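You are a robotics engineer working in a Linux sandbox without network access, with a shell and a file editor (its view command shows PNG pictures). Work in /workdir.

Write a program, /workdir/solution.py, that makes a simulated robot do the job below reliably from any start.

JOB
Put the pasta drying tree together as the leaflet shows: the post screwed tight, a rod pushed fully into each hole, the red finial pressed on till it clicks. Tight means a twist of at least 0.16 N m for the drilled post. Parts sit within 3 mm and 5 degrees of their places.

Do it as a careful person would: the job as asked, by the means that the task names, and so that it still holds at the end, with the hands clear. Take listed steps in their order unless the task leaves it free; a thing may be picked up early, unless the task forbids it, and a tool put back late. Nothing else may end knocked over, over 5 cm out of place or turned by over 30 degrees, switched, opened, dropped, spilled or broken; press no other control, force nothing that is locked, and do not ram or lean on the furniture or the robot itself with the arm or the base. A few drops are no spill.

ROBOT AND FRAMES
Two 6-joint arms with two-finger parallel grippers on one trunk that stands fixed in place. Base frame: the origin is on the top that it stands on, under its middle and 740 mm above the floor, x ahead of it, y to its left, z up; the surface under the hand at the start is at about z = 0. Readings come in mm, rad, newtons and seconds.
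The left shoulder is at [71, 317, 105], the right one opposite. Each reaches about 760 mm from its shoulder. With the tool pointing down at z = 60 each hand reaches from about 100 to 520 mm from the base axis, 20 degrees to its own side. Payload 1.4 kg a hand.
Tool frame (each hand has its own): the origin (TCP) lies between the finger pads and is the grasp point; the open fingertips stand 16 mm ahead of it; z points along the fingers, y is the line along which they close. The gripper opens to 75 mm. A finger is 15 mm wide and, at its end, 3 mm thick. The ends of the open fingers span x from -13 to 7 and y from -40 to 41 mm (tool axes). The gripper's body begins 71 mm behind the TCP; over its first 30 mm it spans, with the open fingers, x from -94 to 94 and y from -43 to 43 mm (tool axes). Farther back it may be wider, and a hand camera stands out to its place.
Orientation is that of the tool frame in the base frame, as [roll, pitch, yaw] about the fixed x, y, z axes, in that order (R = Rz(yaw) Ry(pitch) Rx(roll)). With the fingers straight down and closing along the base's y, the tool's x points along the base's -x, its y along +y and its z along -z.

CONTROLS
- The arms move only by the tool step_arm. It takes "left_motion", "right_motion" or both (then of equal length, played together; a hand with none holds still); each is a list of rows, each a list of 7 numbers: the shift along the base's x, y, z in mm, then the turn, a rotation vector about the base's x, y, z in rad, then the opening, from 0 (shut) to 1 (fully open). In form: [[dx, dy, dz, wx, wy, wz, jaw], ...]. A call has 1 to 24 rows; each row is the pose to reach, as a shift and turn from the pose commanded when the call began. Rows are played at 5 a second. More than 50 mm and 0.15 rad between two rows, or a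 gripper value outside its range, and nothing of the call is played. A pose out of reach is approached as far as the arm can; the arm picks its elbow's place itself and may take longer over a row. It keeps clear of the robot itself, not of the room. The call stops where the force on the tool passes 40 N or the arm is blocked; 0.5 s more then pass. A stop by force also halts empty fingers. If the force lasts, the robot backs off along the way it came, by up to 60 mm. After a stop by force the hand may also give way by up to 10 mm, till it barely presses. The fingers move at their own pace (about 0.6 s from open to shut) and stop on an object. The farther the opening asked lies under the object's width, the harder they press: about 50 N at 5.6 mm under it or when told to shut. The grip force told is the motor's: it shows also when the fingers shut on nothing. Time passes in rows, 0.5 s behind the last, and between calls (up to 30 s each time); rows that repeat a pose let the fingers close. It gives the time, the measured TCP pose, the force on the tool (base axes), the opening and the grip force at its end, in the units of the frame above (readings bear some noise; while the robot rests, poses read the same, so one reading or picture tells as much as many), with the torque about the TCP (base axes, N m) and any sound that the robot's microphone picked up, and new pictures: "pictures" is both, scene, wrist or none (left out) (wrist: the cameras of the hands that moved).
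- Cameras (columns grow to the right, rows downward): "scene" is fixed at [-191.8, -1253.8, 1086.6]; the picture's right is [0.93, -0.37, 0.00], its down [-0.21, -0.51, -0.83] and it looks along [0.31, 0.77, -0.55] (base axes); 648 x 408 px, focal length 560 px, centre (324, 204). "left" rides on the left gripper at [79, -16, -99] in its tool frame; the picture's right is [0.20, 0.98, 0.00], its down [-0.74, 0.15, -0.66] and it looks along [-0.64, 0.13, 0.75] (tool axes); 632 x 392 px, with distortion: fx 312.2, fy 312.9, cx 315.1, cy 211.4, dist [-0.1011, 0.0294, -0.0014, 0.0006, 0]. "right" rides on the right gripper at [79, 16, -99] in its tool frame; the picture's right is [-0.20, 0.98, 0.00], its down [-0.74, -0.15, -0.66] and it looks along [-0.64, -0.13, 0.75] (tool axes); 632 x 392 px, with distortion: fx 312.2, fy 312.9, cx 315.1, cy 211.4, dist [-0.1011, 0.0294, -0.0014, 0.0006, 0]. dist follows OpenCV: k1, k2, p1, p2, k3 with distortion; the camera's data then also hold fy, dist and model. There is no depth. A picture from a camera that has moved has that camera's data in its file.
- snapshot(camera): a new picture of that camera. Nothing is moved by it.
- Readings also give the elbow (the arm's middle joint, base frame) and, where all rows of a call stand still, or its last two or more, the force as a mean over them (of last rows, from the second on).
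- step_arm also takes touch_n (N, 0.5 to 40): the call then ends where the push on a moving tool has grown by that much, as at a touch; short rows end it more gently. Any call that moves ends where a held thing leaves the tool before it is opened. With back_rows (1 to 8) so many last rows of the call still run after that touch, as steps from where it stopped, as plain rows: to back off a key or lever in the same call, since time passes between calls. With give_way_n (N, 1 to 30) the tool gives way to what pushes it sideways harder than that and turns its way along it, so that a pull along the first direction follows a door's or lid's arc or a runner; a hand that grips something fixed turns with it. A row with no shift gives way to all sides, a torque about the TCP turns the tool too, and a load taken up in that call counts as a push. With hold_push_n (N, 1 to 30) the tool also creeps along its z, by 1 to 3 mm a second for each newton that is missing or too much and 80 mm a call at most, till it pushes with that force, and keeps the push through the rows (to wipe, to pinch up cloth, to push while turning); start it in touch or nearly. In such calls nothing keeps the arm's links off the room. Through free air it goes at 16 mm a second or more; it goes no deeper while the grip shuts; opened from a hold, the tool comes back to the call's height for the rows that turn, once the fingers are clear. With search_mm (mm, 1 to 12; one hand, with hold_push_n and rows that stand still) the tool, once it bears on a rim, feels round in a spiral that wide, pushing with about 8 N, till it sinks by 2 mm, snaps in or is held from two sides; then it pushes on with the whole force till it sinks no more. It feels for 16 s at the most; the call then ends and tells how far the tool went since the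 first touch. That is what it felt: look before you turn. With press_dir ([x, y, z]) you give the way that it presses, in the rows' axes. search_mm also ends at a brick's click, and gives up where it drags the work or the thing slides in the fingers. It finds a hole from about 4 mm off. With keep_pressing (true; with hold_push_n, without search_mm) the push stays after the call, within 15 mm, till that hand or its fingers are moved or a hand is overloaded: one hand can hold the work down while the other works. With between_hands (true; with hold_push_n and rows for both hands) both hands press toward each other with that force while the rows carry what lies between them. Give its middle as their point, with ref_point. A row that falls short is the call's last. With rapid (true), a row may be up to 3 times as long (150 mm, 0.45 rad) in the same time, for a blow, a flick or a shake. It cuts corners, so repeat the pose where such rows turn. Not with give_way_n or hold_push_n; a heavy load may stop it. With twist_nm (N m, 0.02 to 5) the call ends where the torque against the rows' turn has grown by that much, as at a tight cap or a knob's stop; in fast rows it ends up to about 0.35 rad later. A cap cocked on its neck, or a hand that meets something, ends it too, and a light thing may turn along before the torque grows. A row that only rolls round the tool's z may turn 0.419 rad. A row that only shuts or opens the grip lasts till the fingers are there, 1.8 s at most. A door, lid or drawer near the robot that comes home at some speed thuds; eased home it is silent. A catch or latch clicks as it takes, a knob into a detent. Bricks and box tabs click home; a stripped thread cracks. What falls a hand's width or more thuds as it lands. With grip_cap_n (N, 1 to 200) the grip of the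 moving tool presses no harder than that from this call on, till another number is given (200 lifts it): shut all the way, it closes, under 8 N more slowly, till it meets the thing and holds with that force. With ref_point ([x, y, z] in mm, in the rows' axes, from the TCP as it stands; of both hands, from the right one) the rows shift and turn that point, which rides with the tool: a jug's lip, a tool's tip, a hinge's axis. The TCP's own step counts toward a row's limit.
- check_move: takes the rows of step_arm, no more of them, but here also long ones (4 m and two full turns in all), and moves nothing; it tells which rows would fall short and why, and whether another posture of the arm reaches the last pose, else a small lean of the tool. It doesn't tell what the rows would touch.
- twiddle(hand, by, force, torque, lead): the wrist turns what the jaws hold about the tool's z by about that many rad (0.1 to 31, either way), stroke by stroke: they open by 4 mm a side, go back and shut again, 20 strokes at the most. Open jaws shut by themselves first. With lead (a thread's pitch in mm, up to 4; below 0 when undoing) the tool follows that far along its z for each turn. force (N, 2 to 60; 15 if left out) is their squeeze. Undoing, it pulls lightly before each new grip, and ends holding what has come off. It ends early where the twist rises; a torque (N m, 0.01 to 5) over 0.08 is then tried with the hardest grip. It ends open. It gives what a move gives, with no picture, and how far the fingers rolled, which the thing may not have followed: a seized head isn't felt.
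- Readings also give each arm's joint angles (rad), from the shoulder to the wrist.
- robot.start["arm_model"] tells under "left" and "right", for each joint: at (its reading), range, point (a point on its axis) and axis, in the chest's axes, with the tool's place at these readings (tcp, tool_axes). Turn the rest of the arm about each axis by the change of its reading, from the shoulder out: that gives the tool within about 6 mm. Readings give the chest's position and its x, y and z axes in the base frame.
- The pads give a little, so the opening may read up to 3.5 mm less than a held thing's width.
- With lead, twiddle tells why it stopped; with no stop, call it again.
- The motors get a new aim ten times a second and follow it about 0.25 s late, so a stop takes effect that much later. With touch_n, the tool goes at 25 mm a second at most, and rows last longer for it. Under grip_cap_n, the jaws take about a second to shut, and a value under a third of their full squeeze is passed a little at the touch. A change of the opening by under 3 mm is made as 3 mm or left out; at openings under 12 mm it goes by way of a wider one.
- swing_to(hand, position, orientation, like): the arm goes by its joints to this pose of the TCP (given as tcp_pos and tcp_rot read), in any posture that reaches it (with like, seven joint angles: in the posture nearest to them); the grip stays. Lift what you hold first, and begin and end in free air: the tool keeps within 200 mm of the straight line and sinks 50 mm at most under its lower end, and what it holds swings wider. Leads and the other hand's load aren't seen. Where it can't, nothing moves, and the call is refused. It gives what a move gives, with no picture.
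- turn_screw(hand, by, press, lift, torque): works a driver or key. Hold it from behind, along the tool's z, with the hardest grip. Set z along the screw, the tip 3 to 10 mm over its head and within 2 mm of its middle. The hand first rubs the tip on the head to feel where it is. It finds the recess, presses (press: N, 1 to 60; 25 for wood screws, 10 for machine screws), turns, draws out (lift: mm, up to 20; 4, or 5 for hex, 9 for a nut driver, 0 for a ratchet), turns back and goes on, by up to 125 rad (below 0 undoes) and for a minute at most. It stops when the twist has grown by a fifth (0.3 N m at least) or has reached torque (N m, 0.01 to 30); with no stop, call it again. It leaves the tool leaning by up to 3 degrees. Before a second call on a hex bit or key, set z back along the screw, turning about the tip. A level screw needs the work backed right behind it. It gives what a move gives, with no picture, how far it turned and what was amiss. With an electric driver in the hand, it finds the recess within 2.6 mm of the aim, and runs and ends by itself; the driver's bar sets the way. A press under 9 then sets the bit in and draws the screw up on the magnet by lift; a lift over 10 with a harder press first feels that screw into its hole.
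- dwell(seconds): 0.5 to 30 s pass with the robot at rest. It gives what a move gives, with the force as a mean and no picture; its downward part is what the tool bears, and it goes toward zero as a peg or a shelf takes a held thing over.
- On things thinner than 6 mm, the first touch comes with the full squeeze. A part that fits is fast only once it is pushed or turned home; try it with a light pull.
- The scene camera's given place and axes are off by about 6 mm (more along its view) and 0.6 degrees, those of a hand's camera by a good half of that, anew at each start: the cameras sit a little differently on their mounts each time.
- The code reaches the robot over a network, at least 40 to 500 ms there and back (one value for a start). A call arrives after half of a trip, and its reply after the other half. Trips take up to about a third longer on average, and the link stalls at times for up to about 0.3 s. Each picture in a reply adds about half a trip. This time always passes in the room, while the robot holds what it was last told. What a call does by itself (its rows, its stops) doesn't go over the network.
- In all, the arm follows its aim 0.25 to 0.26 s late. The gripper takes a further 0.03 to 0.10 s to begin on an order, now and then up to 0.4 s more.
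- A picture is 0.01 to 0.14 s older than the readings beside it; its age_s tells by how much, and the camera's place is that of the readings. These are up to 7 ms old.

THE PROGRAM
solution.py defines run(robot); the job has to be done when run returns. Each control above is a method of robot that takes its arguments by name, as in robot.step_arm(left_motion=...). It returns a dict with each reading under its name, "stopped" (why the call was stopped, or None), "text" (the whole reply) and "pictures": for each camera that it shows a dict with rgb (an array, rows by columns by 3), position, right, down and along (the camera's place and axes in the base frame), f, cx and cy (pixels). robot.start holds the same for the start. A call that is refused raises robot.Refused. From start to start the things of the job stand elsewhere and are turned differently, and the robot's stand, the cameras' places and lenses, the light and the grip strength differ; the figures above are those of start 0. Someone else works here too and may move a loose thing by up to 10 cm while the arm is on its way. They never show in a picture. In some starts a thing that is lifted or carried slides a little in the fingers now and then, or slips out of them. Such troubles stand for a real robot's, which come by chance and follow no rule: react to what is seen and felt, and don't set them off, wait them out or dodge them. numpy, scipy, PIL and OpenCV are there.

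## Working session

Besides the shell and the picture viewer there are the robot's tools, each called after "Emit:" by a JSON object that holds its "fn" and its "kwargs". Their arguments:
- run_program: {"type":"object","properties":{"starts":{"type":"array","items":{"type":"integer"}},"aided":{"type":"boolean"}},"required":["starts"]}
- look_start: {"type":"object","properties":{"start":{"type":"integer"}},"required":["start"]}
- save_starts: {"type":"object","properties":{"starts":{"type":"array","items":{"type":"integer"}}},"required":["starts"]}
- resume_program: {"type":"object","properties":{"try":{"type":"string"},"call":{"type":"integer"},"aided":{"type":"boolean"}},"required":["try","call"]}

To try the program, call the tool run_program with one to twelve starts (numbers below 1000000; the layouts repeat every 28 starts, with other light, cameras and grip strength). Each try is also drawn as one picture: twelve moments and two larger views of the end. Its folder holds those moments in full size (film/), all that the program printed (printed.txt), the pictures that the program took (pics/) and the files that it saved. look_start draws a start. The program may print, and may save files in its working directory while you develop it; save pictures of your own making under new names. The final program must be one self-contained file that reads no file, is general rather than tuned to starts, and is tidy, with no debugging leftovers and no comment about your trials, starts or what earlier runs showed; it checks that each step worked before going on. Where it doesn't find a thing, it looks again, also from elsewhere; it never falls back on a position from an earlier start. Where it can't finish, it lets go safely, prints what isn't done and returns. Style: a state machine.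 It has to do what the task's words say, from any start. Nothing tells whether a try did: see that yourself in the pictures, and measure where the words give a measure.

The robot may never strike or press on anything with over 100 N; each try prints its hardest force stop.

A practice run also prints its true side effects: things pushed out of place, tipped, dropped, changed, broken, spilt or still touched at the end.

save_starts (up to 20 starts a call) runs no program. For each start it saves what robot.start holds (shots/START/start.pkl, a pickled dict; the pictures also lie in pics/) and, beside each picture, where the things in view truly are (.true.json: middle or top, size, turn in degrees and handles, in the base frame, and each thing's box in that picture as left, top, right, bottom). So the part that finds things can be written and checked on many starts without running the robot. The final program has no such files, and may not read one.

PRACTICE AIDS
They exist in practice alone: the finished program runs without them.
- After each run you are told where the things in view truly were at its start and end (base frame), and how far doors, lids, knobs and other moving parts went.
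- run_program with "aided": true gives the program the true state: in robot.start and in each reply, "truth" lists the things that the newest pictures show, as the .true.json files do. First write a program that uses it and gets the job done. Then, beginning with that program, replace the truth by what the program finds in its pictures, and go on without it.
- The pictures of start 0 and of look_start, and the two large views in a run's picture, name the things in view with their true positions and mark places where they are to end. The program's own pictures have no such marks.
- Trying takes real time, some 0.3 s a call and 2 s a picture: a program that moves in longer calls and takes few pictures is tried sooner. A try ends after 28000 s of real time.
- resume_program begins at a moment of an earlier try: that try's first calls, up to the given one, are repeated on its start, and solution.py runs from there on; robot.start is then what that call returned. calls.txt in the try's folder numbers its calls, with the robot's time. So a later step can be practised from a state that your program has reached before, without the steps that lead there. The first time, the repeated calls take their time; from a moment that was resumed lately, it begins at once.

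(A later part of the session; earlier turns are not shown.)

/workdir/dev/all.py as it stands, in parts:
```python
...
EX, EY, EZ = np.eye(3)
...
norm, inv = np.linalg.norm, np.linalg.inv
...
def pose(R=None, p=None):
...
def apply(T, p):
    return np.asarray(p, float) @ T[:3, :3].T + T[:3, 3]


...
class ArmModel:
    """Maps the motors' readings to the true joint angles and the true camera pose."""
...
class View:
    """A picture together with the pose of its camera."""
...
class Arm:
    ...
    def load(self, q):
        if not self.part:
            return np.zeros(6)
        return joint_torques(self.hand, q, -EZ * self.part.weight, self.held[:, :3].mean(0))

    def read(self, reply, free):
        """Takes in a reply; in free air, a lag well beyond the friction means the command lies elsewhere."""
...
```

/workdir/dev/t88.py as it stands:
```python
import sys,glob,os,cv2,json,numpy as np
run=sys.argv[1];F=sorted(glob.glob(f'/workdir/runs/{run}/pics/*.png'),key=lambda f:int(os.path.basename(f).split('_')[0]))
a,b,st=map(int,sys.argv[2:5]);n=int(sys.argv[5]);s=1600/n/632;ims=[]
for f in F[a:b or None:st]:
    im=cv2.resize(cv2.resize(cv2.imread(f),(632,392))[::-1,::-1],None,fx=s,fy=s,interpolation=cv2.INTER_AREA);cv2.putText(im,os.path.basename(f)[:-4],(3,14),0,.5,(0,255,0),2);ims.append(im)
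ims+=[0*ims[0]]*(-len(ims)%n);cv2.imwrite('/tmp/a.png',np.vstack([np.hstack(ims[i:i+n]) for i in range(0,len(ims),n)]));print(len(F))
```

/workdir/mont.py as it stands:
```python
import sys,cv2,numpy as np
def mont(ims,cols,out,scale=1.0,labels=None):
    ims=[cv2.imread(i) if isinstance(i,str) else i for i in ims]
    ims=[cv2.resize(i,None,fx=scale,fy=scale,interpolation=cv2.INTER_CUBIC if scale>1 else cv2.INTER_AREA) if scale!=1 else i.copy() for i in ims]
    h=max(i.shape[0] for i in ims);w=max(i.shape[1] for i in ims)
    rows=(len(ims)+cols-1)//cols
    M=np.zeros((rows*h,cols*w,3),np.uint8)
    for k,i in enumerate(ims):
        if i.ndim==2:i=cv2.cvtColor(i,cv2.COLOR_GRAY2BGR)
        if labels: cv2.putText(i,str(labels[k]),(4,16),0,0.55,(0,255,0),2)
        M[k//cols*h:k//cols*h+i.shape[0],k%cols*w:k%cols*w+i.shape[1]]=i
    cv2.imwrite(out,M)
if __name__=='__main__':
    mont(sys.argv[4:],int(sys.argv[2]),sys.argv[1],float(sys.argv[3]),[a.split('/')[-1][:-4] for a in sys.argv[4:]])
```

View /tmp/a.png

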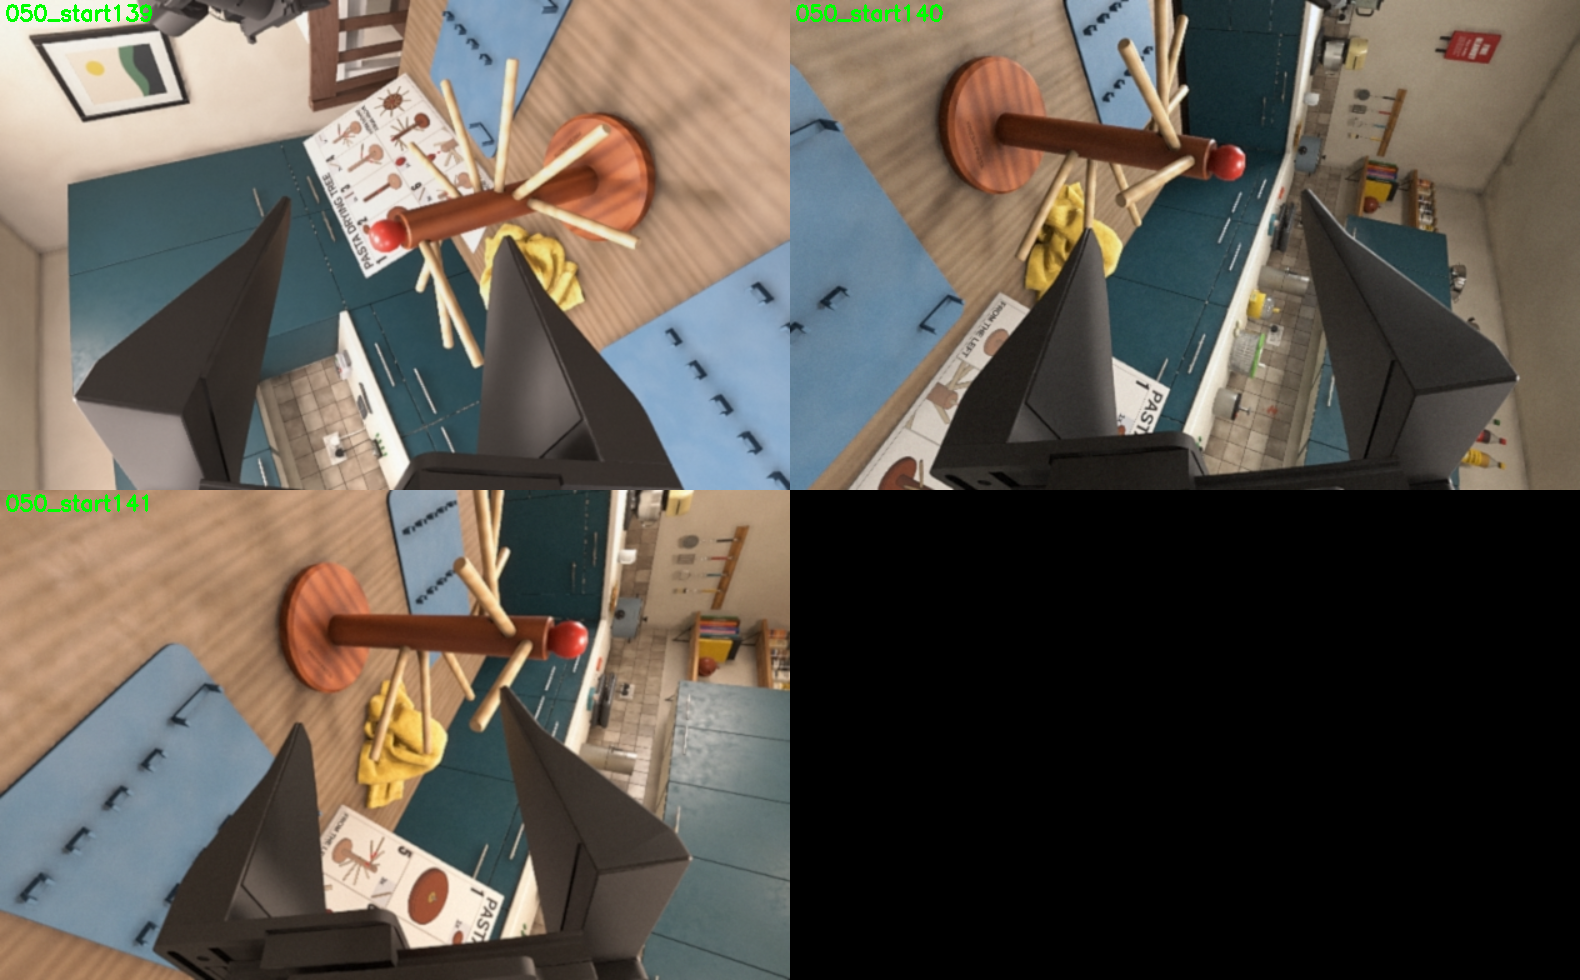

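View /workdir/runs/050_start139/film.png

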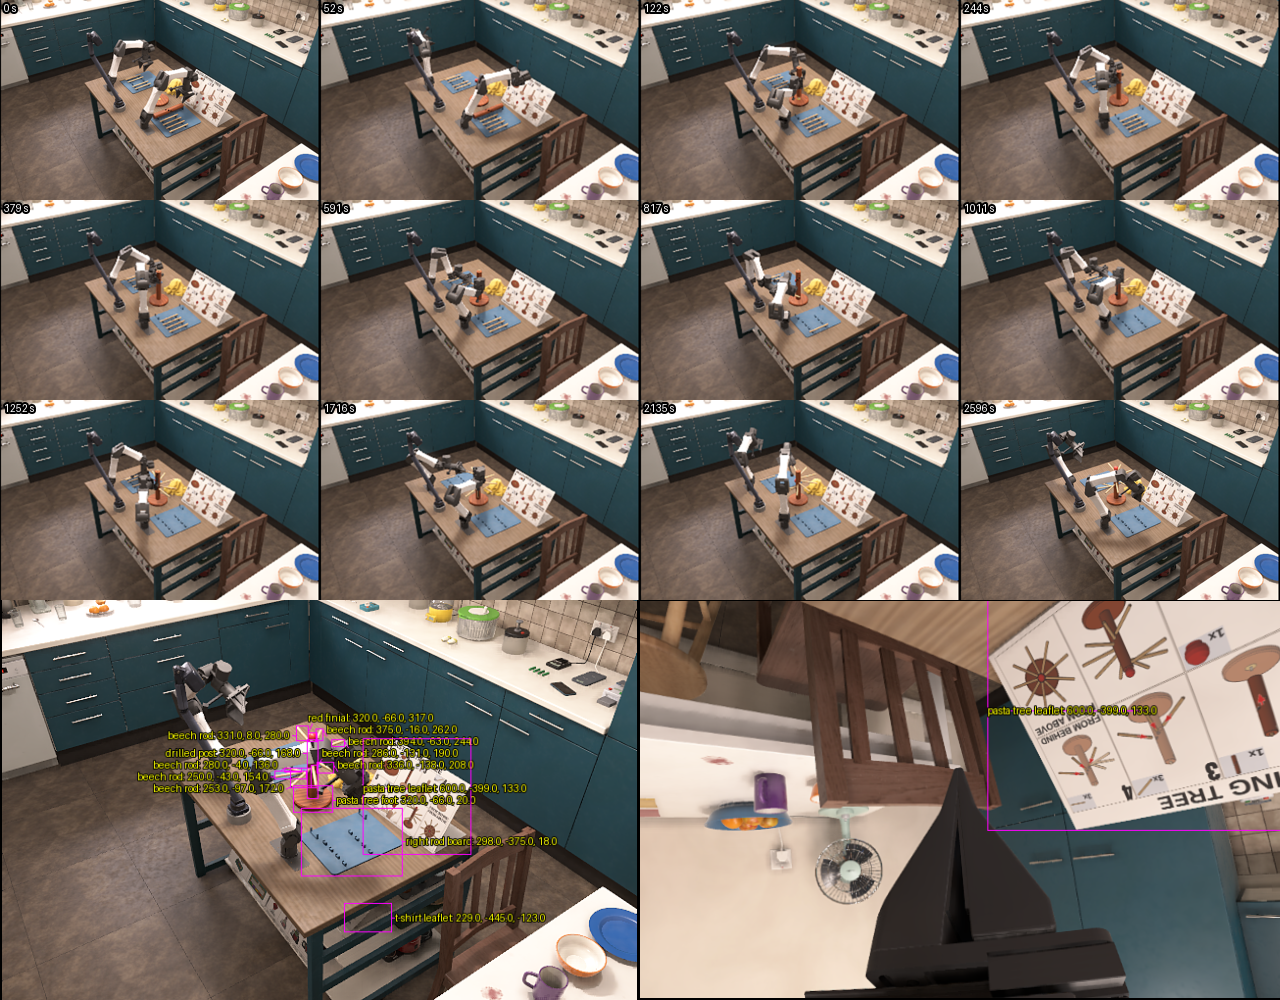

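```bash
cd /workdir && python3 dev/t88.py 050_start139 -20 0 1 5 && cp /tmp/a.png /tmp/b.png; grep -n -E "^[0-9]+ (17[6-9].|19[5-7].|20[3-5].)\." runs/050_start139/calls.txt | sed -n '1p;$p'; awk '$2>1700 && $2<2150 && $4=="snapshot"{n++} $2<=1700 && $4=="snapshot"{m++} END{print m,n}' runs/050_start139/calls.txt; awk '$4=="snapshot"{n++} END{print n}' runs/050_start139/calls.txt; awk '$4=="snapshot"{n++; if($2>1700&&$2<2160) printf "%d:%d ",n-1,$2}' runs/050_start139/calls.txt
```

```text
266
711:711 1761.5 s step_arm
796:796 2055.8 s step_arm
176 38
263
176:1745 177:1749 178:1758 179:1775 180:1782 181:1811 182:1816 183:1844 184:1852 185:1858 186:1873 187:1884 188:1890 189:1896 190:1899 191:1908 192:1918 193:1927 194:1937 195:1947 196:1955 197:1966 198:1997 199:2002 200:2032 201:2037 202:2043 203:2049 204:2070 205:2075 206:2104 207:2107 208:2110 209:2119 210:2124 211:2130 212:2138 213:2147 214:2157 
```

View /tmp/b.png

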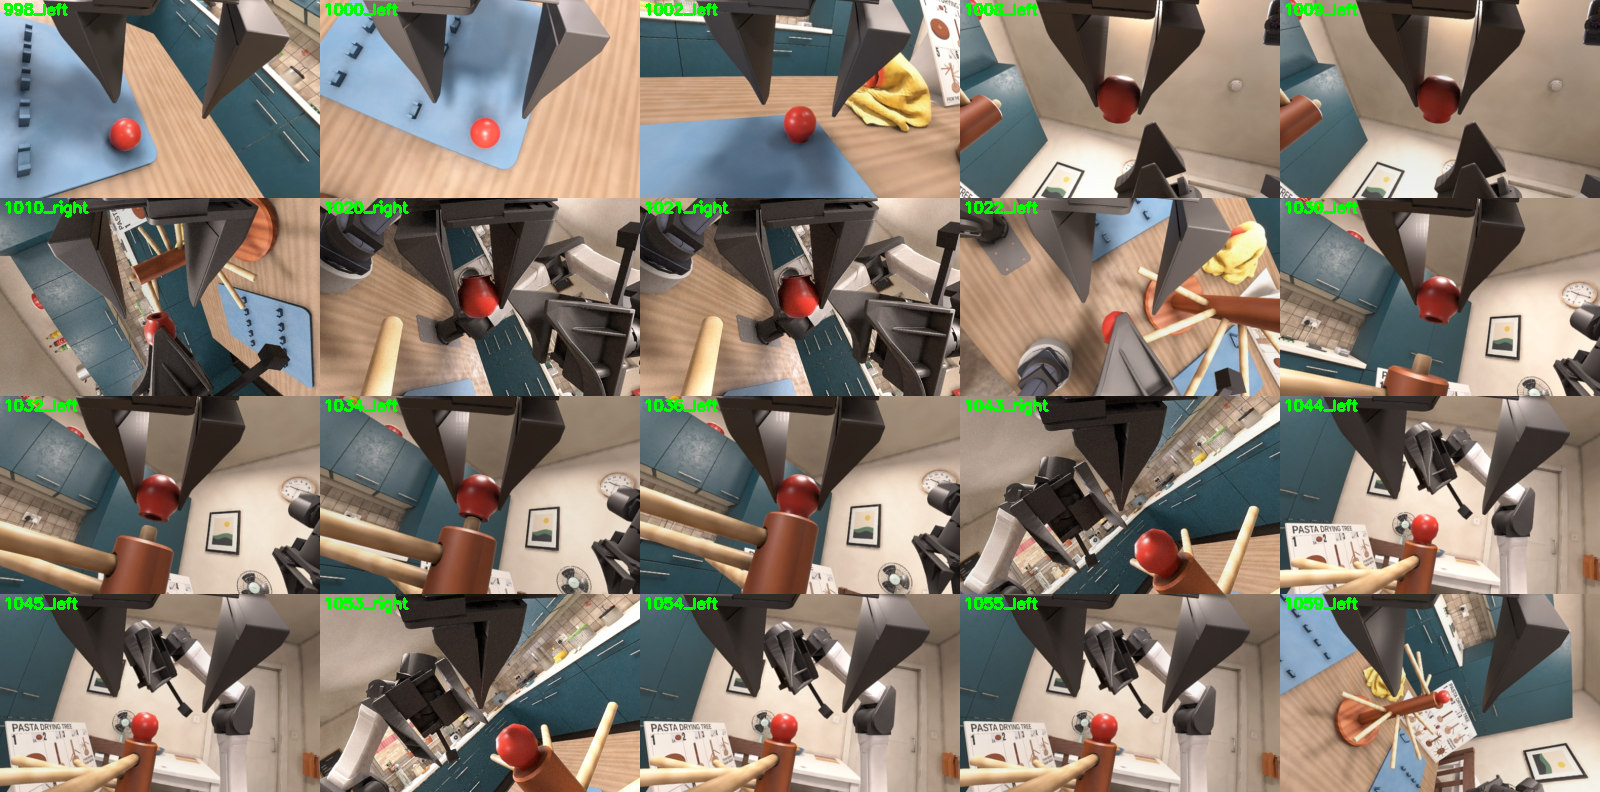

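```bash
cd /workdir && python3 dev/t88.py 050_start139 178 218 1 6 && cp /tmp/a.png /tmp/b.png; python3 dev/t88.py 050_start139 238 246 1 3
```

```text
266
266
```

View /tmp/a.png

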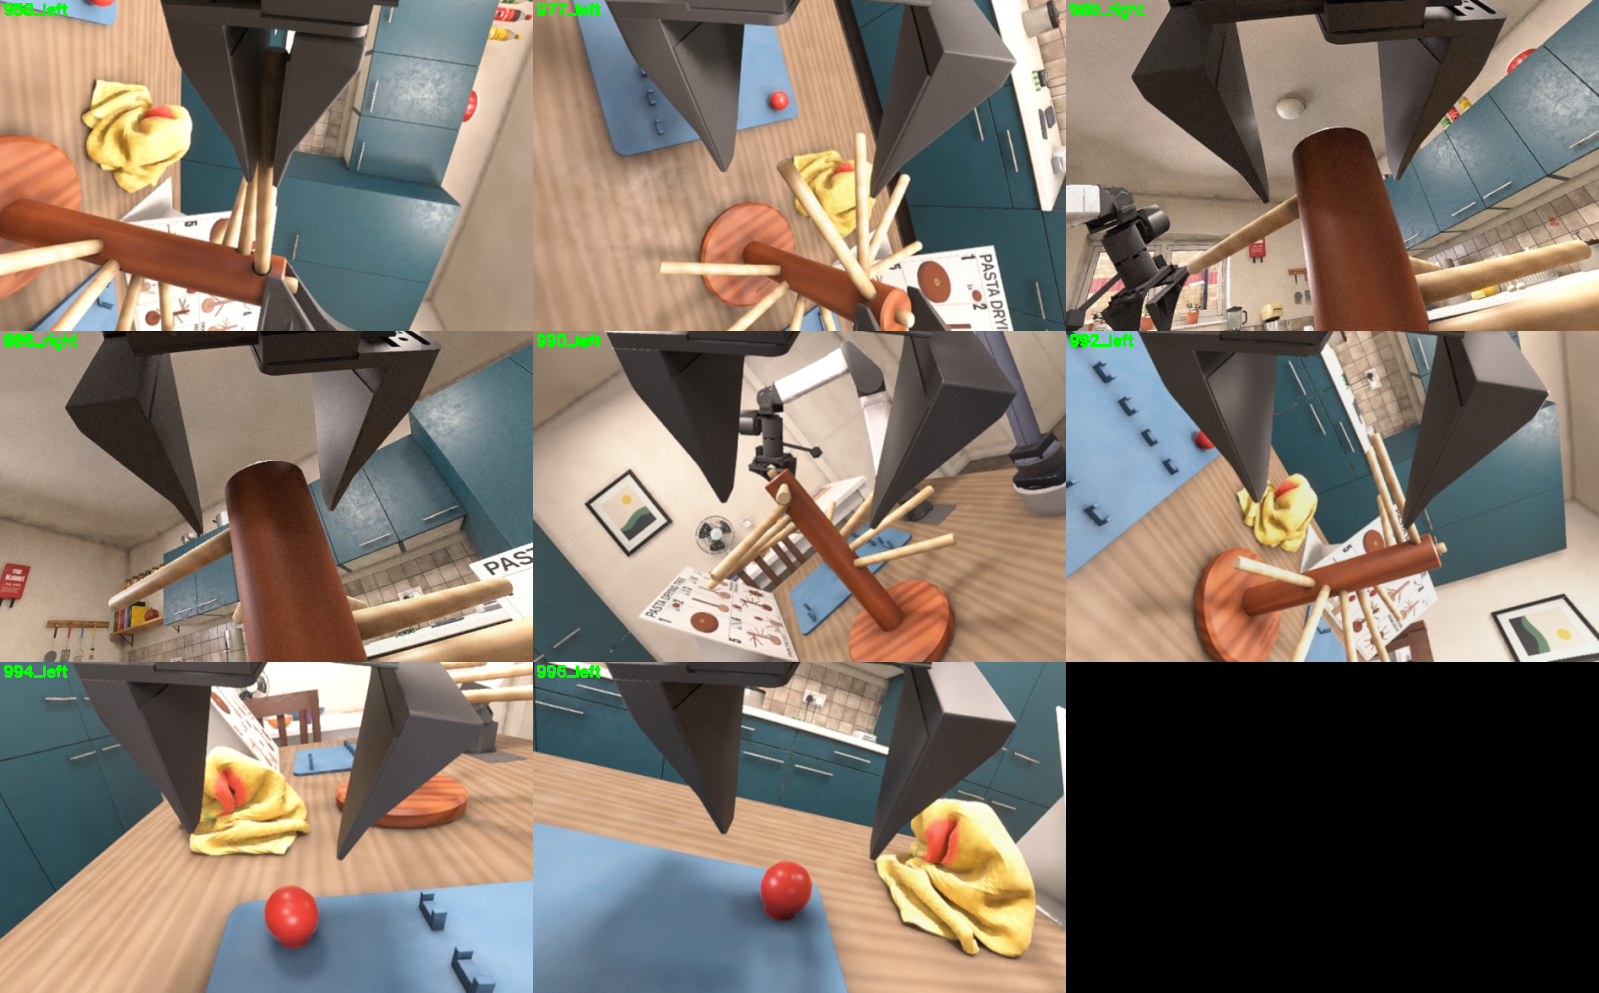

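View /tmp/b.png

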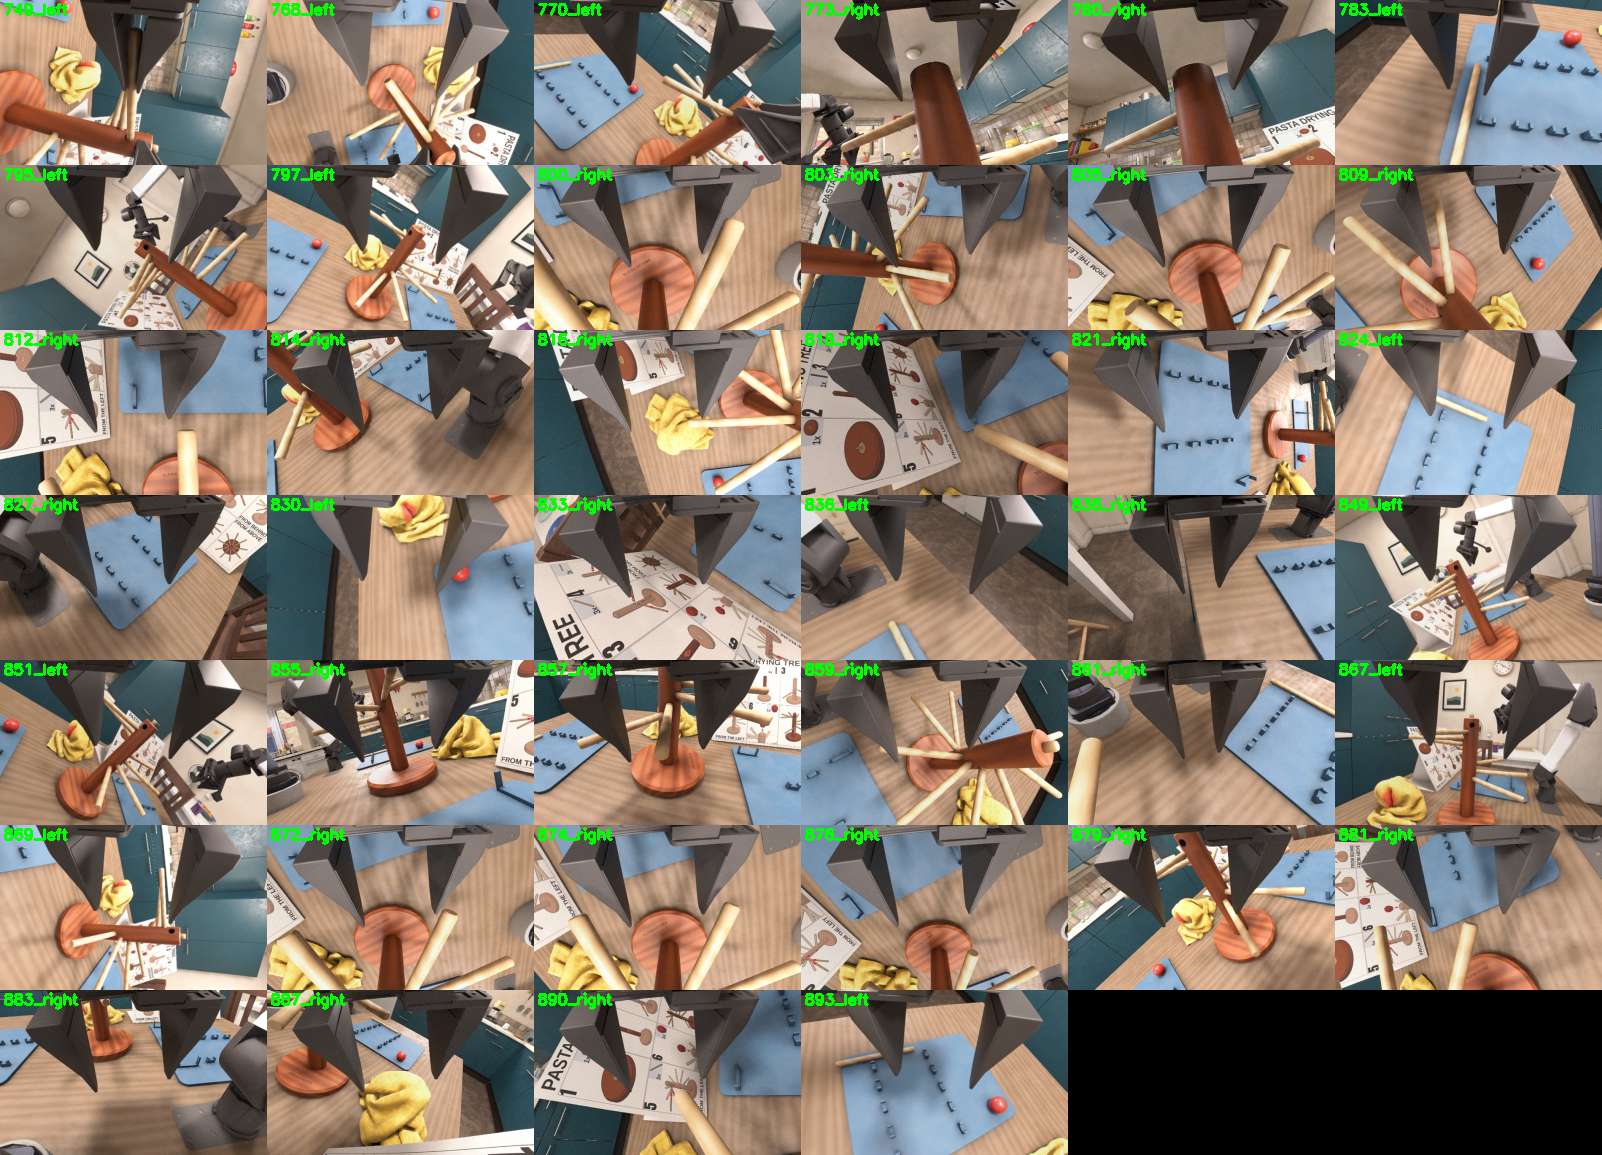

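```bash
cd /workdir && awk '$4=="snapshot"{n++; if(($2>560&&$2<760)||($2>1270&&$2<1720)) printf "%d:%d ",n+2,$2}' runs/048_start138/calls.txt; echo; sed -n 400,560p src/e_vision.py
```

```text
94:565 95:568 96:580 97:592 98:600 99:613 100:618 101:628 102:647 103:654 104:662 105:680 106:684 107:692 108:709 109:712 110:726 111:742 112:743 113:743 114:757 168:1272 169:1283 170:1290 171:1340 172:1344 173:1346 174:1357 175:1372 176:1373 177:1373 178:1387 179:1395 180:1403 181:1411 182:1414 183:1447 184:1456 185:1468 186:1480 187:1502 188:1507 189:1529 190:1531 191:1534 192:1539 193:1559 194:1559 195:1560 196:1588 197:1592 198:1618 199:1619 200:1619 201:1638 202:1641 203:1667 204:1667 205:1668 206:1700 207:1709 


def find_foot(views, near=None):
    """The foot, anywhere on the table or within a hand's breadth or two of a place."""
    grid = table_grid(5, FOOT_HEIGHT)
    wood = vote(views, grid, stained, min(2, len(views)))
    score = 2 * cv2.filter2D(wood, -1, disc(17)) - 1.3 * cv2.filter2D(wood, -1, disc(24))
    if near is not None:
        score *= norm(grid - near, axis=-1) < 160
    places = [grid[i] for i in peaks(score, 21, 0.25, 4)] + ([] if near is None else [near])
    fits = [fit(views, FOOT, pose(p=place), [20, 20, 6, 0.015, 0.015, 0], (16, 10, 5, 3, 2)) for place in places]
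    return max((f for f in fits if f.plain(0.45, 26) and vote(views, apply(f.T, 55 * ring(16)), stained).mean() > 0.3),
               key=lambda f: f.count * f.share, default=None)


def foot_grain(view, T, screens):
    """The fine pattern of the foot's top face, by radius and degree; 0 where it is hidden."""
    points = T[:3, 3] + np.multiply.outer(np.arange(30, 76), ring(360))
    uv = view.project(points)
    seen = view.sees(uv) & ~hidden(view.eye, points, view.screens + screens) & (stained(view.sample(uv)) > 0.1)
    light = np.log(view.sample(uv).sum(-1) + 30)
    fine, coarse = (ndimage.gaussian_filter(light, size, mode=("nearest", "wrap")) for size in (1, 3))
    return np.clip(fine - coarse, -0.03, 0.03) * ndimage.minimum_filter(seen, 13, mode=("nearest", "wrap"))


def grain_turn(before, after):
    """How far the foot has plainly turned clockwise between two pictures of its grain, and how well they match."""
    turns = np.arange(-20, 150)
    pairs = ((before, np.roll(after, turn, 1)) for turn in turns)
    alike = [(a * b).sum() / np.sqrt((a[b != 0] ** 2).sum() * (b[a != 0] ** 2).sum() + 0.01) for a, b in pairs]
    #: max(alike) < 0.6 and say('  grain', turns[np.argmax(alike)], max(alike), alike[20], (before != 0).mean())
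    plain = max(alike) > max(0.35, 0.2 + max(a for a, turn in zip(alike, turns) if abs(turn) < 9))
    return plain * turns[np.argmax(alike)] * DEG, max(alike)


def hole_contrast(views, T, turns, holes=range(HOLES)):
    """For each turn of the post about its axis, how well dark spots lie where its holes would be."""
    around = np.add.outer(turns, np.array(holes) * HOLE_STEP)[..., None] + np.array([0, 0.15, -0.15, 0, 0, 0, 0])
    z = (FIRST_HOLE + np.array(holes) * HOLE_RISE)[:, None] + np.array([0, 0, 0, 3, -3, 12, -12])
    out = np.stack([np.cos(around), np.sin(around), 0 * around], -1)
    points = apply(T, POST_RADIUS * out + z[..., None] * EZ)
    total = np.zeros(len(turns))
    for view in views:
        uv = view.project(points)
        light = np.log(view.sample(uv)[..., 0] + 8)
        facing = ramp((unit(view.eye - points[:, :, 0]) * (out[:, :, 0] @ T[:3, :3].T)).sum(-1), 0.3, 0.6)
        dark = np.clip(light[..., 5:].min(-1) - light[..., :5].mean(-1), 0, 0.8) - 0.15
        total += (dark * facing * view.sees(uv).all(-1) * ~hidden(view.eye, points[:, :, 0], view.screens)).sum(1)
    return total


def bar(length, width, a):
    r = np.arange(-34, 35)
    along, across = r[:, None] * np.cos(a) + r * np.sin(a), r * np.cos(a) - r[:, None] * np.sin(a)
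    mask = ramp(abs(along), length / 2 + 0.5, length / 2 - 0.5) * ramp(abs(across), width / 2 + 0.5, width / 2 - 0.5)
    return mask / mask.sum()


def find_lying_post(views):
    grid, turns = table_grid(5, 30), np.arange(0, 180, 4) * DEG
    wood = vote(views, grid, stained, min(2, len(views)))
    score = np.array([cv2.filter2D(wood, -1, 1.6 * (bar(55, 8, a) - bar(61, 20, a))) for a in turns])
    middle, fits = EZ * POST_LENGTH / 2, []
    for i in peaks(score.max(0), 21, 0.2, 4):
        T = pose(frame_along(level(turns[score[(slice(None), *i)].argmax()])), grid[i]) @ pose(p=-middle)
        spread = [15, 15, 20, 0.08, 0.08, 0.2]
        rough = fit(views, POST_SIDES, T, spread, (14, 8, 4), about=middle)
        if rough.share > 0.3:
            ways = [rough.T @ turned(pose(p=EZ * slide), rot(EX * flip), middle)
                    for flip in (0, np.pi) for slide in range(-24, 25, 4)]
            rolls = np.arange(-180, 180, 3) * DEG
            contrast = np.array([hole_contrast(views, way, rolls) for way in ways])
            way, roll = np.unravel_index(contrast.argmax(), contrast.shape)
            if contrast.max() > 0.6:
                fits.append(fit(views, BARE_POST, ways[way] @ pose(rot(EZ * rolls[roll])), spread, (4, 3, 2), about=middle))
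    return max((f for f in fits if f.share > 0.4 and f.count > 30), key=lambda f: f.count * f.share, default=None)


def paleness(colour):
    light = np.log(colour + 15)
    return light[..., 1] + 0.3 * (light[..., 0] - light[..., 2])


def gapes(view, hole):
    """Whether a view shows a hole of the post dark and empty."""
    spots = apply(hole, np.outer([0, 2, -2, 11, -11], EY))
    uv = view.project(spots)
    pale = paleness(view.sample(uv))
    return view.sees(uv).all() and not hidden(view.eye, spots[:1], view.screens)[0] and pale[:3].mean() < pale[3:].min() - 0.45


def rod_streaks(view):
    """Pale streaks of a rod's size in one view, as pairs of ends at a middling height."""
    step, height = 2.5, 18.0
    reach = min(400.0, 2.2 * (view.eye[2] - height))
    grid = table_grid(step, height, view.eye[:2], (reach, reach))
    uv = view.project(grid)
    seen = view.sees(uv) & (norm(grid[..., :2] - view.eye[:2], axis=-1) < reach)
    flat = np.dstack([cv2.GaussianBlur(paleness(view.sample(uv)), (0, 0), 0.7), seen]).astype(np.float32)
    size, turns, scores = flat.shape[0], np.arange(0, 180, 4), []
    for a in turns:
        M = cv2.getRotationMatrix2D(((size - 1) / 2, (size - 1) / 2), float(-a), 1)
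        pale, known = cv2.split(cv2.warpAffine(flat, M, (size, size)))
        flanks = [np.minimum(np.roll(pale, 4 * s, 1), np.roll(pale, 6 * s, 1)) for s in (-1, 1)]
        ridge = np.clip(pale - np.maximum(*flanks), -0.1, 0.3) * known * np.roll(known, 6, 1) * np.roll(known, -6, 1)
        scores.append(cv2.warpAffine(cv2.blur(ridge, (3, 56)), M, (size, size), flags=cv2.WARP_INVERSE_MAP | cv2.INTER_LINEAR))
    scores = np.array(scores)
    best = scores.max(0)
    return [(best[i], grid[i] + np.outer([-60, 60], level(turns[scores[(slice(None), *i)].argmax()] * DEG)))
            for i in peaks(best, 11, 0.07, 14)]


def rod_contrast(views, points, way):
    """How much paler than both its flanks a rod through these points would be, and the views that tell."""
    total, count = np.zeros(points.shape[:-1]), np.zeros(points.shape[:-1])
    for view in views:
        aside = unit(np.cross(way, view.eye - points))
        uv = view.project(points + np.multiply.outer([-9.5, -2.5, 2.5, 9.5], aside))
        pale, seen = paleness(view.sample(uv)), view.sees(uv).all(0)
        total += seen * np.clip(pale[1:3].mean(0) - np.maximum(pale[0], pale[3]), -0.1, 0.3)
        count += seen
    return total, count


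def nearest_views(views, points, most):
    scores = [v.sees(v.project(points)).mean() * unit(v.eye - points.mean(0))[2] ** 2 / norm(v.eye - points.mean(0))
              for v in views]
    return [views[i] for i in np.argsort(scores)[::-1][:most] if scores[i] > 0]


def rod_from_streak(view, ends, views):
    views = nearest_views(views, np.linspace(*ends, 7), 8)
    heights = np.array([(a, b) for a in range(2, 45, 3) for b in range(2, 45, 3) if abs(a - b) < 28], float)
    options = view.eye + (ends - view.eye) * ((heights - view.eye[2]) / (ends[:, 2] - view.eye[2]))[..., None]
    ways = unit(options[:, 1] - options[:, 0])
    total, _ = rod_contrast(views, np.linspace(options[:, 0], options[:, 1], 14), ways)
    best = (total.sum(0) - 0.002 * (abs(heights - 18).sum(1) + abs(heights[:, 0] - heights[:, 1]))).argmax()
    T = pose(frame_along(ways[best]), options[best].mean(0))
    spread = [8, 8, 15, 0.1, 0.1, 0]
    rough = fit(views, ROD_SIDES, T, spread, (5, 3))
    if rough.share < 0.3:
        return None
    slides = np.arange(-200, 201, 2.5)
    total, count = rod_contrast(views, apply(rough.T, np.outer(slides, EZ)), rough.T[:3, 2])
    gain = ndimage.uniform_filter1d((total - 0.07 * count) / np.maximum(count, 1), 68, mode="constant")
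    found = fit(views, ROD, rough.T @ pose(p=EZ * slides[gain.argmax()]), spread, (5, 3, 2))
    axis = np.linspace(*rod_ends(found.T), 20)
    green, blue = (np.median(vote(views, axis, lambda c, i=i: tint(c)[..., i])) for i in (0, 1))
    beech = -0.42 < green < 0.05 and -0.65 < blue < -0.06
    return found if beech and gain.max() > 0.02 and found.share > 0.5 and found.count > 25 and -6 < axis[:, 2].min() < 45 else None


def slid_rod(view, T):
    """A lying rod's pose, slid along it if a close view plainly shows it elsewhere."""
    fits = {s: fit([view], ROD, T @ pose(p=EZ * s), [1, 1, 10, 0.01, 0.01, 0], (8, 4, 2)) for s in range(-72, 73, 12)}
    return fits[max(fits, key=lambda s: fits[s].evidence() - abs(s) / 40)].T


def same_rod(A, B):
    return np.median(norm(apply(inv(A), np.linspace(*rod_ends(B), 9))[:, :2], axis=1)) < 9 and abs(apply(inv(A), B[:3, 3])[2]) < 150
```

```bash
cd /workdir && sed -n 560,600p src/e_vision.py; python3 dev/t88.py 048_start138 97 112 1 5 && cp /tmp/a.png /tmp/b.png; python3 dev/t88.py 048_start138 167 209 1 6
```

```text
def find_rods(views, most=40):
    streaks = sorted(((score, i, ends) for i, v in enumerate(views) for score, ends in rod_streaks(v)), key=lambda s: -s[0])
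    found = []
    for _, i, ends in streaks:
        line = np.linspace(ends.mean(0), ends.mean(0) + unit(views[i].eye - ends.mean(0)) * 90, 30) - \
            unit(views[i].eye - ends.mean(0)) * 35
        if found and capsule_gaps(line, [capsule(*rod_ends(f.T), 0) for f in found]).min() < 9:
            continue
        rod = rod_from_streak(views[i], ends, views)
        if rod is not None:
            twins = [f for f in found if same_rod(f.T, rod.T)]
            found = [f for f in found if f not in twins] + [max(twins + [rod], key=lambda f: f.count * f.share)]
        most -= 1
        if not most:
            break
    return found


def ball_contrast(views, centre):
    """How much redder than its surroundings a ball at this place would be."""
    rings = [(v, centre + np.multiply.outer([10, 27], ring(16) @ frame_along(v.eye - centre).T)) for v in views]
    counts = sum(v.sees(v.project(p)).sum(1) for v, p in rings) + np.full(2, 1e-6)
    within, beyond = sum(vote([v], p, red).sum(1) for v, p in rings) / counts
    return within - beyond


def find_ball(views, decoys=()):
    """The finial as a red ball that lies on the table or on a board, away from the decoys."""
    guesses = []
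    for view in views:
        mask = cv2.morphologyEx((red(cv2.blur(view.colour, (3, 3))) > 0.5).astype(np.uint8), cv2.MORPH_OPEN, np.ones((3, 3)))
        for blob in cv2.findContours(mask, cv2.RETR_EXTERNAL, cv2.CHAIN_APPROX_NONE)[0]:
            if len(blob) > 20:
                middle = view.on_plane(np.array(cv2.minEnclosingCircle(blob)[0]), 20)
                size = norm(np.cross(view.rays(blob[:, 0]), middle - view.eye), axis=1)
                if 12 < size.max() < 28 and norm(middle[:2]) < 1100:
                    guesses.append((size.std() + norm(middle - view.eye) / 100, middle, middle - view.eye))
    fits, tried = [], []
    for _, middle, sight in sorted(guesses, key=lambda g: g[0]):
296
296
```

View /tmp/b.png

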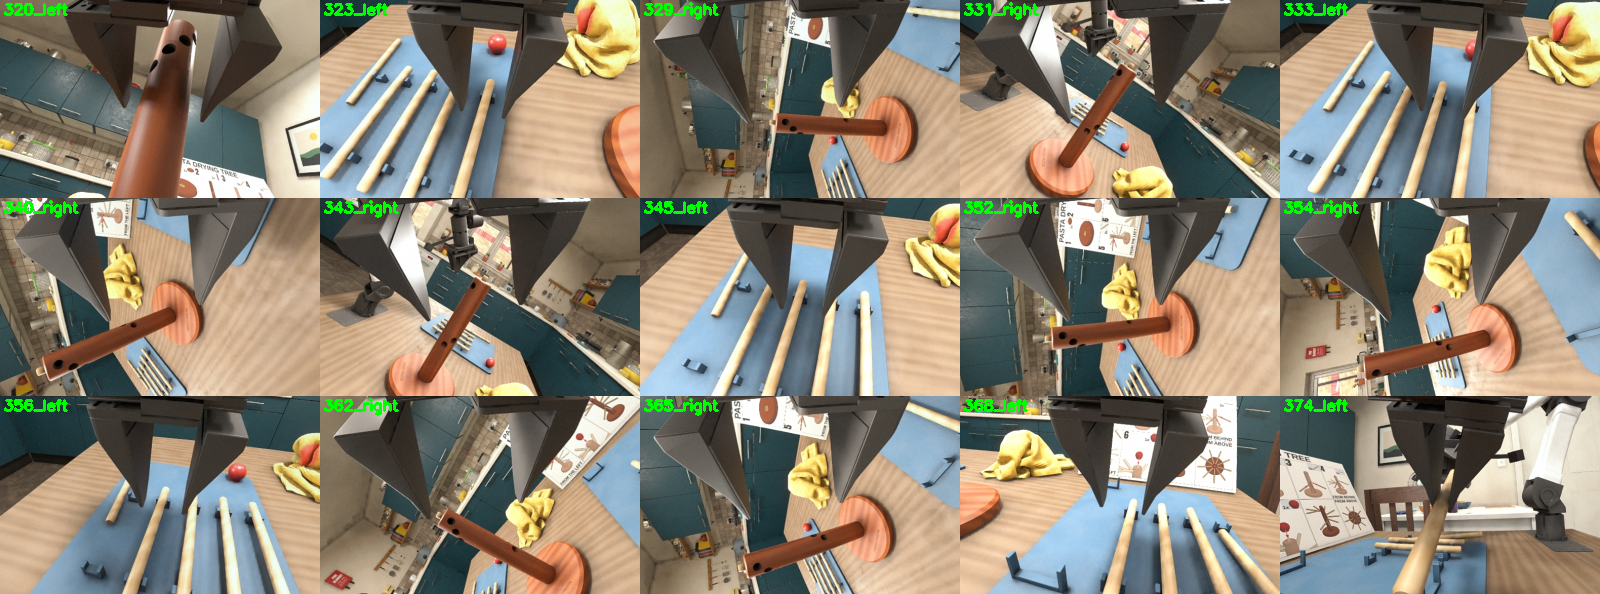

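View /tmp/a.png

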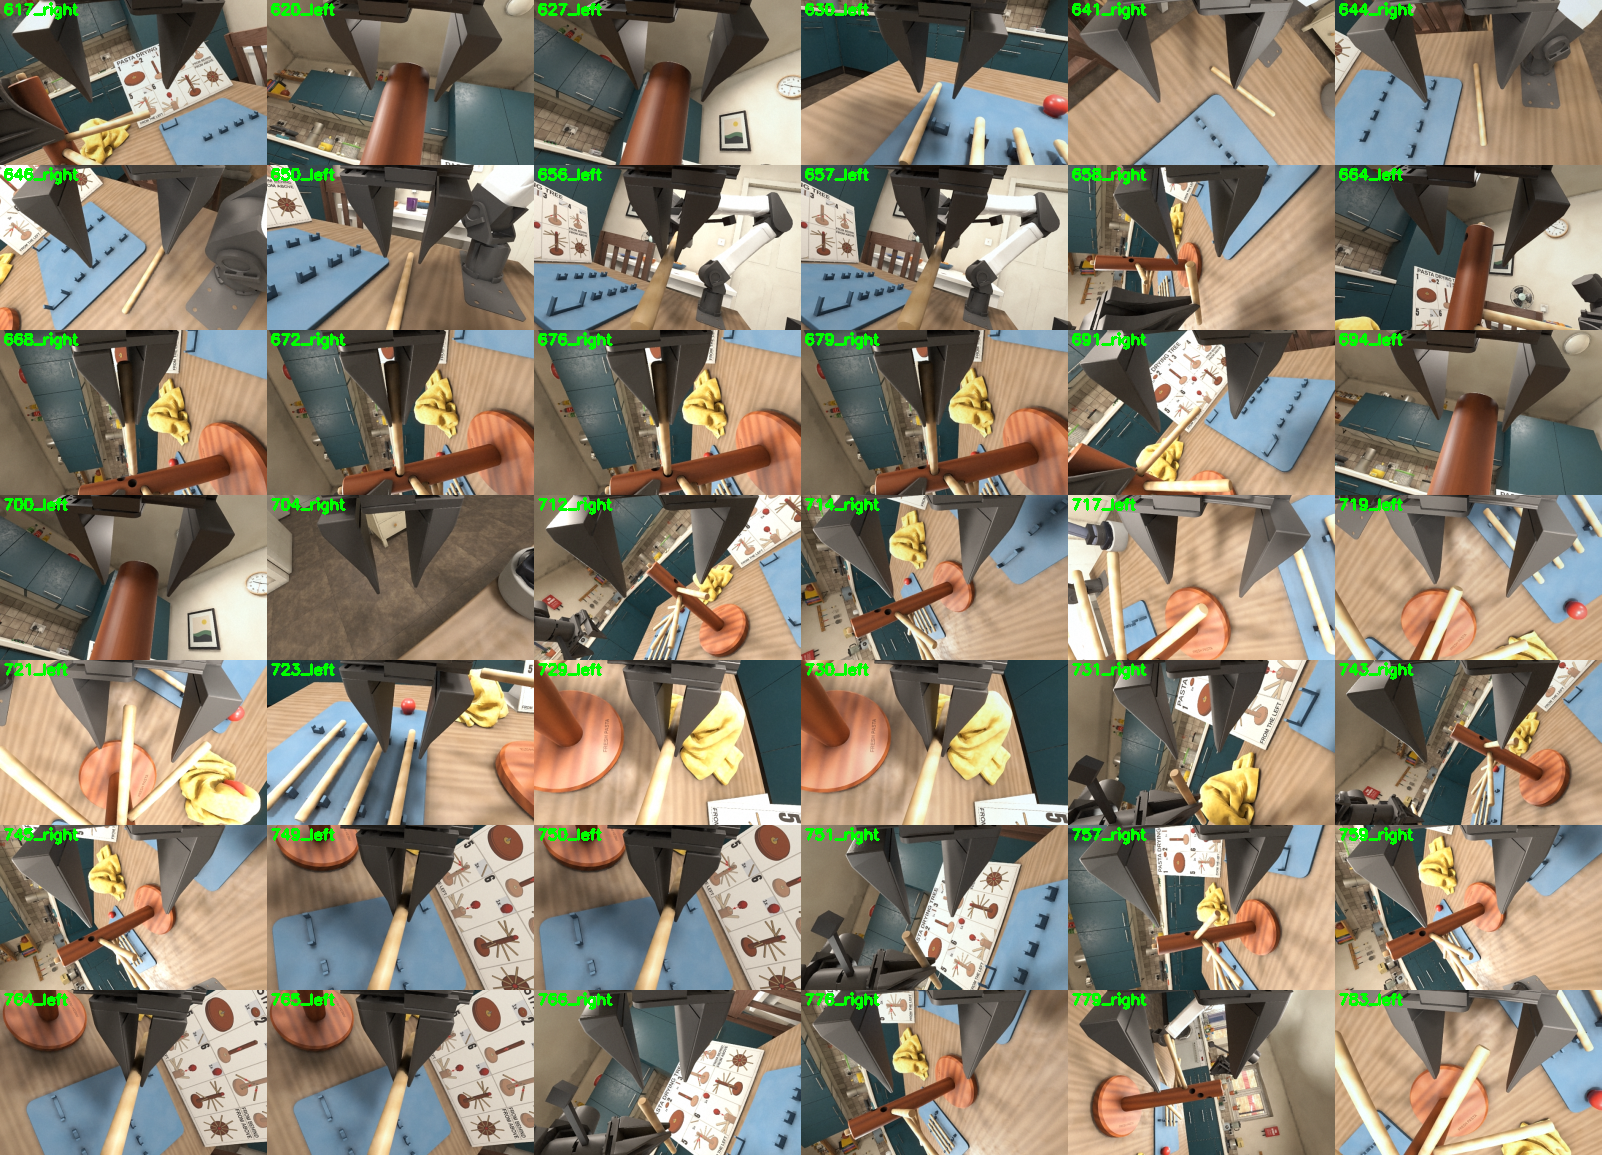

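```bash
cd /workdir && python3 - <<'E'
exec(open('/workdir/dev/off.py').read())
import json
def view_of(run,name):
    d=json.load(open(f'/workdir/runs/{run}/pics/{name}.json'));d['rgb']=cv2.imread(f'/workdir/runs/{run}/pics/{name}.png')[...,::-1]
    C=pose(np.column_stack([d['right'],d['down'],d['along']]),d['position']);C[:3,:3]=Rotation.from_matrix(C[:3,:3]).as_matrix()
    return View(d,C)
ims=[]
for run,name in [('048_start138','704_right'),('050_start139','838_right'),('050_start139','861_right'),('048_start138','641_right')]:
    v=view_of(run,name);h=name.split('_')[1];tool=v.camera@inv(ArmModel(h).mount);print(run,name,apply(tool,EZ*67),tool[:3,0]);ims.append(v.rgb[::-1,::-1,::-1])
cv2.imwrite('/tmp/a.png',np.vstack([np.hstack(ims[:2]),np.hstack(ims[2:])]))
E
grep -n "last_seen" src/*.py
```

```text
048_start138 704_right [ -63.6 -198.    47. ] [ 1.  -0.3  0.1]
050_start139 838_right [ 243.  -668.8   42.9] [ 1.  0. -0.]
050_start139 861_right [220.8  75.6  35.5] [ 0.8 -0.5  0.1]
048_start138 641_right [ 278.1 -249.9   84.1] [0.5 0.7 0.6]
src/i_job.py:29:        self.rods, self.decoys, self.last_seen = [], [], np.array([330.0, 0, 0])
src/i_job.py:57:        self.foot = (find_foot(views) or self.search(find_foot, self.last_seen)).T
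src/i_job.py:96:            self.post = self.search(find_lying_post, self.last_seen).T
src/i_job.py:97:        T, self.post, self.last_seen = self.post, None, apply(self.post, EZ * 150)
src/i_job.py:210:        self.post, self.last_seen = pose(self.post[:3, :3], self.foot[:3, 3]), self.foot[:3, 3]
src/i_job.py:246:            self.rods = self.search(self.best_rods, self.last_seen)
src/i_job.py:264:        self.last_seen = T[:3, 3]
src/i_job.py:467:                self.proud, self.rods, self.last_seen = None, [], T[:3, 3]
src/i_job.py:499:            self.finial, self.decoys = self.search(lambda views: find_ball(views, decoys), self.last_seen).T, decoys
src/i_job.py:501:        hand, self.last_seen = min(HANDS, key=lambda h: norm(centre - ARM_BASE[h]) + 250 * self.reaches[h]), centre
src/i_job.py:585:            self.crowned, self.last_seen = False, self.post[:3, 3]
src/i_job.py:651:                self.last_seen = arm.pose[:3, 3]
src/i_job.py:664:                self.last_seen = arm.pose[:3, 3]
```

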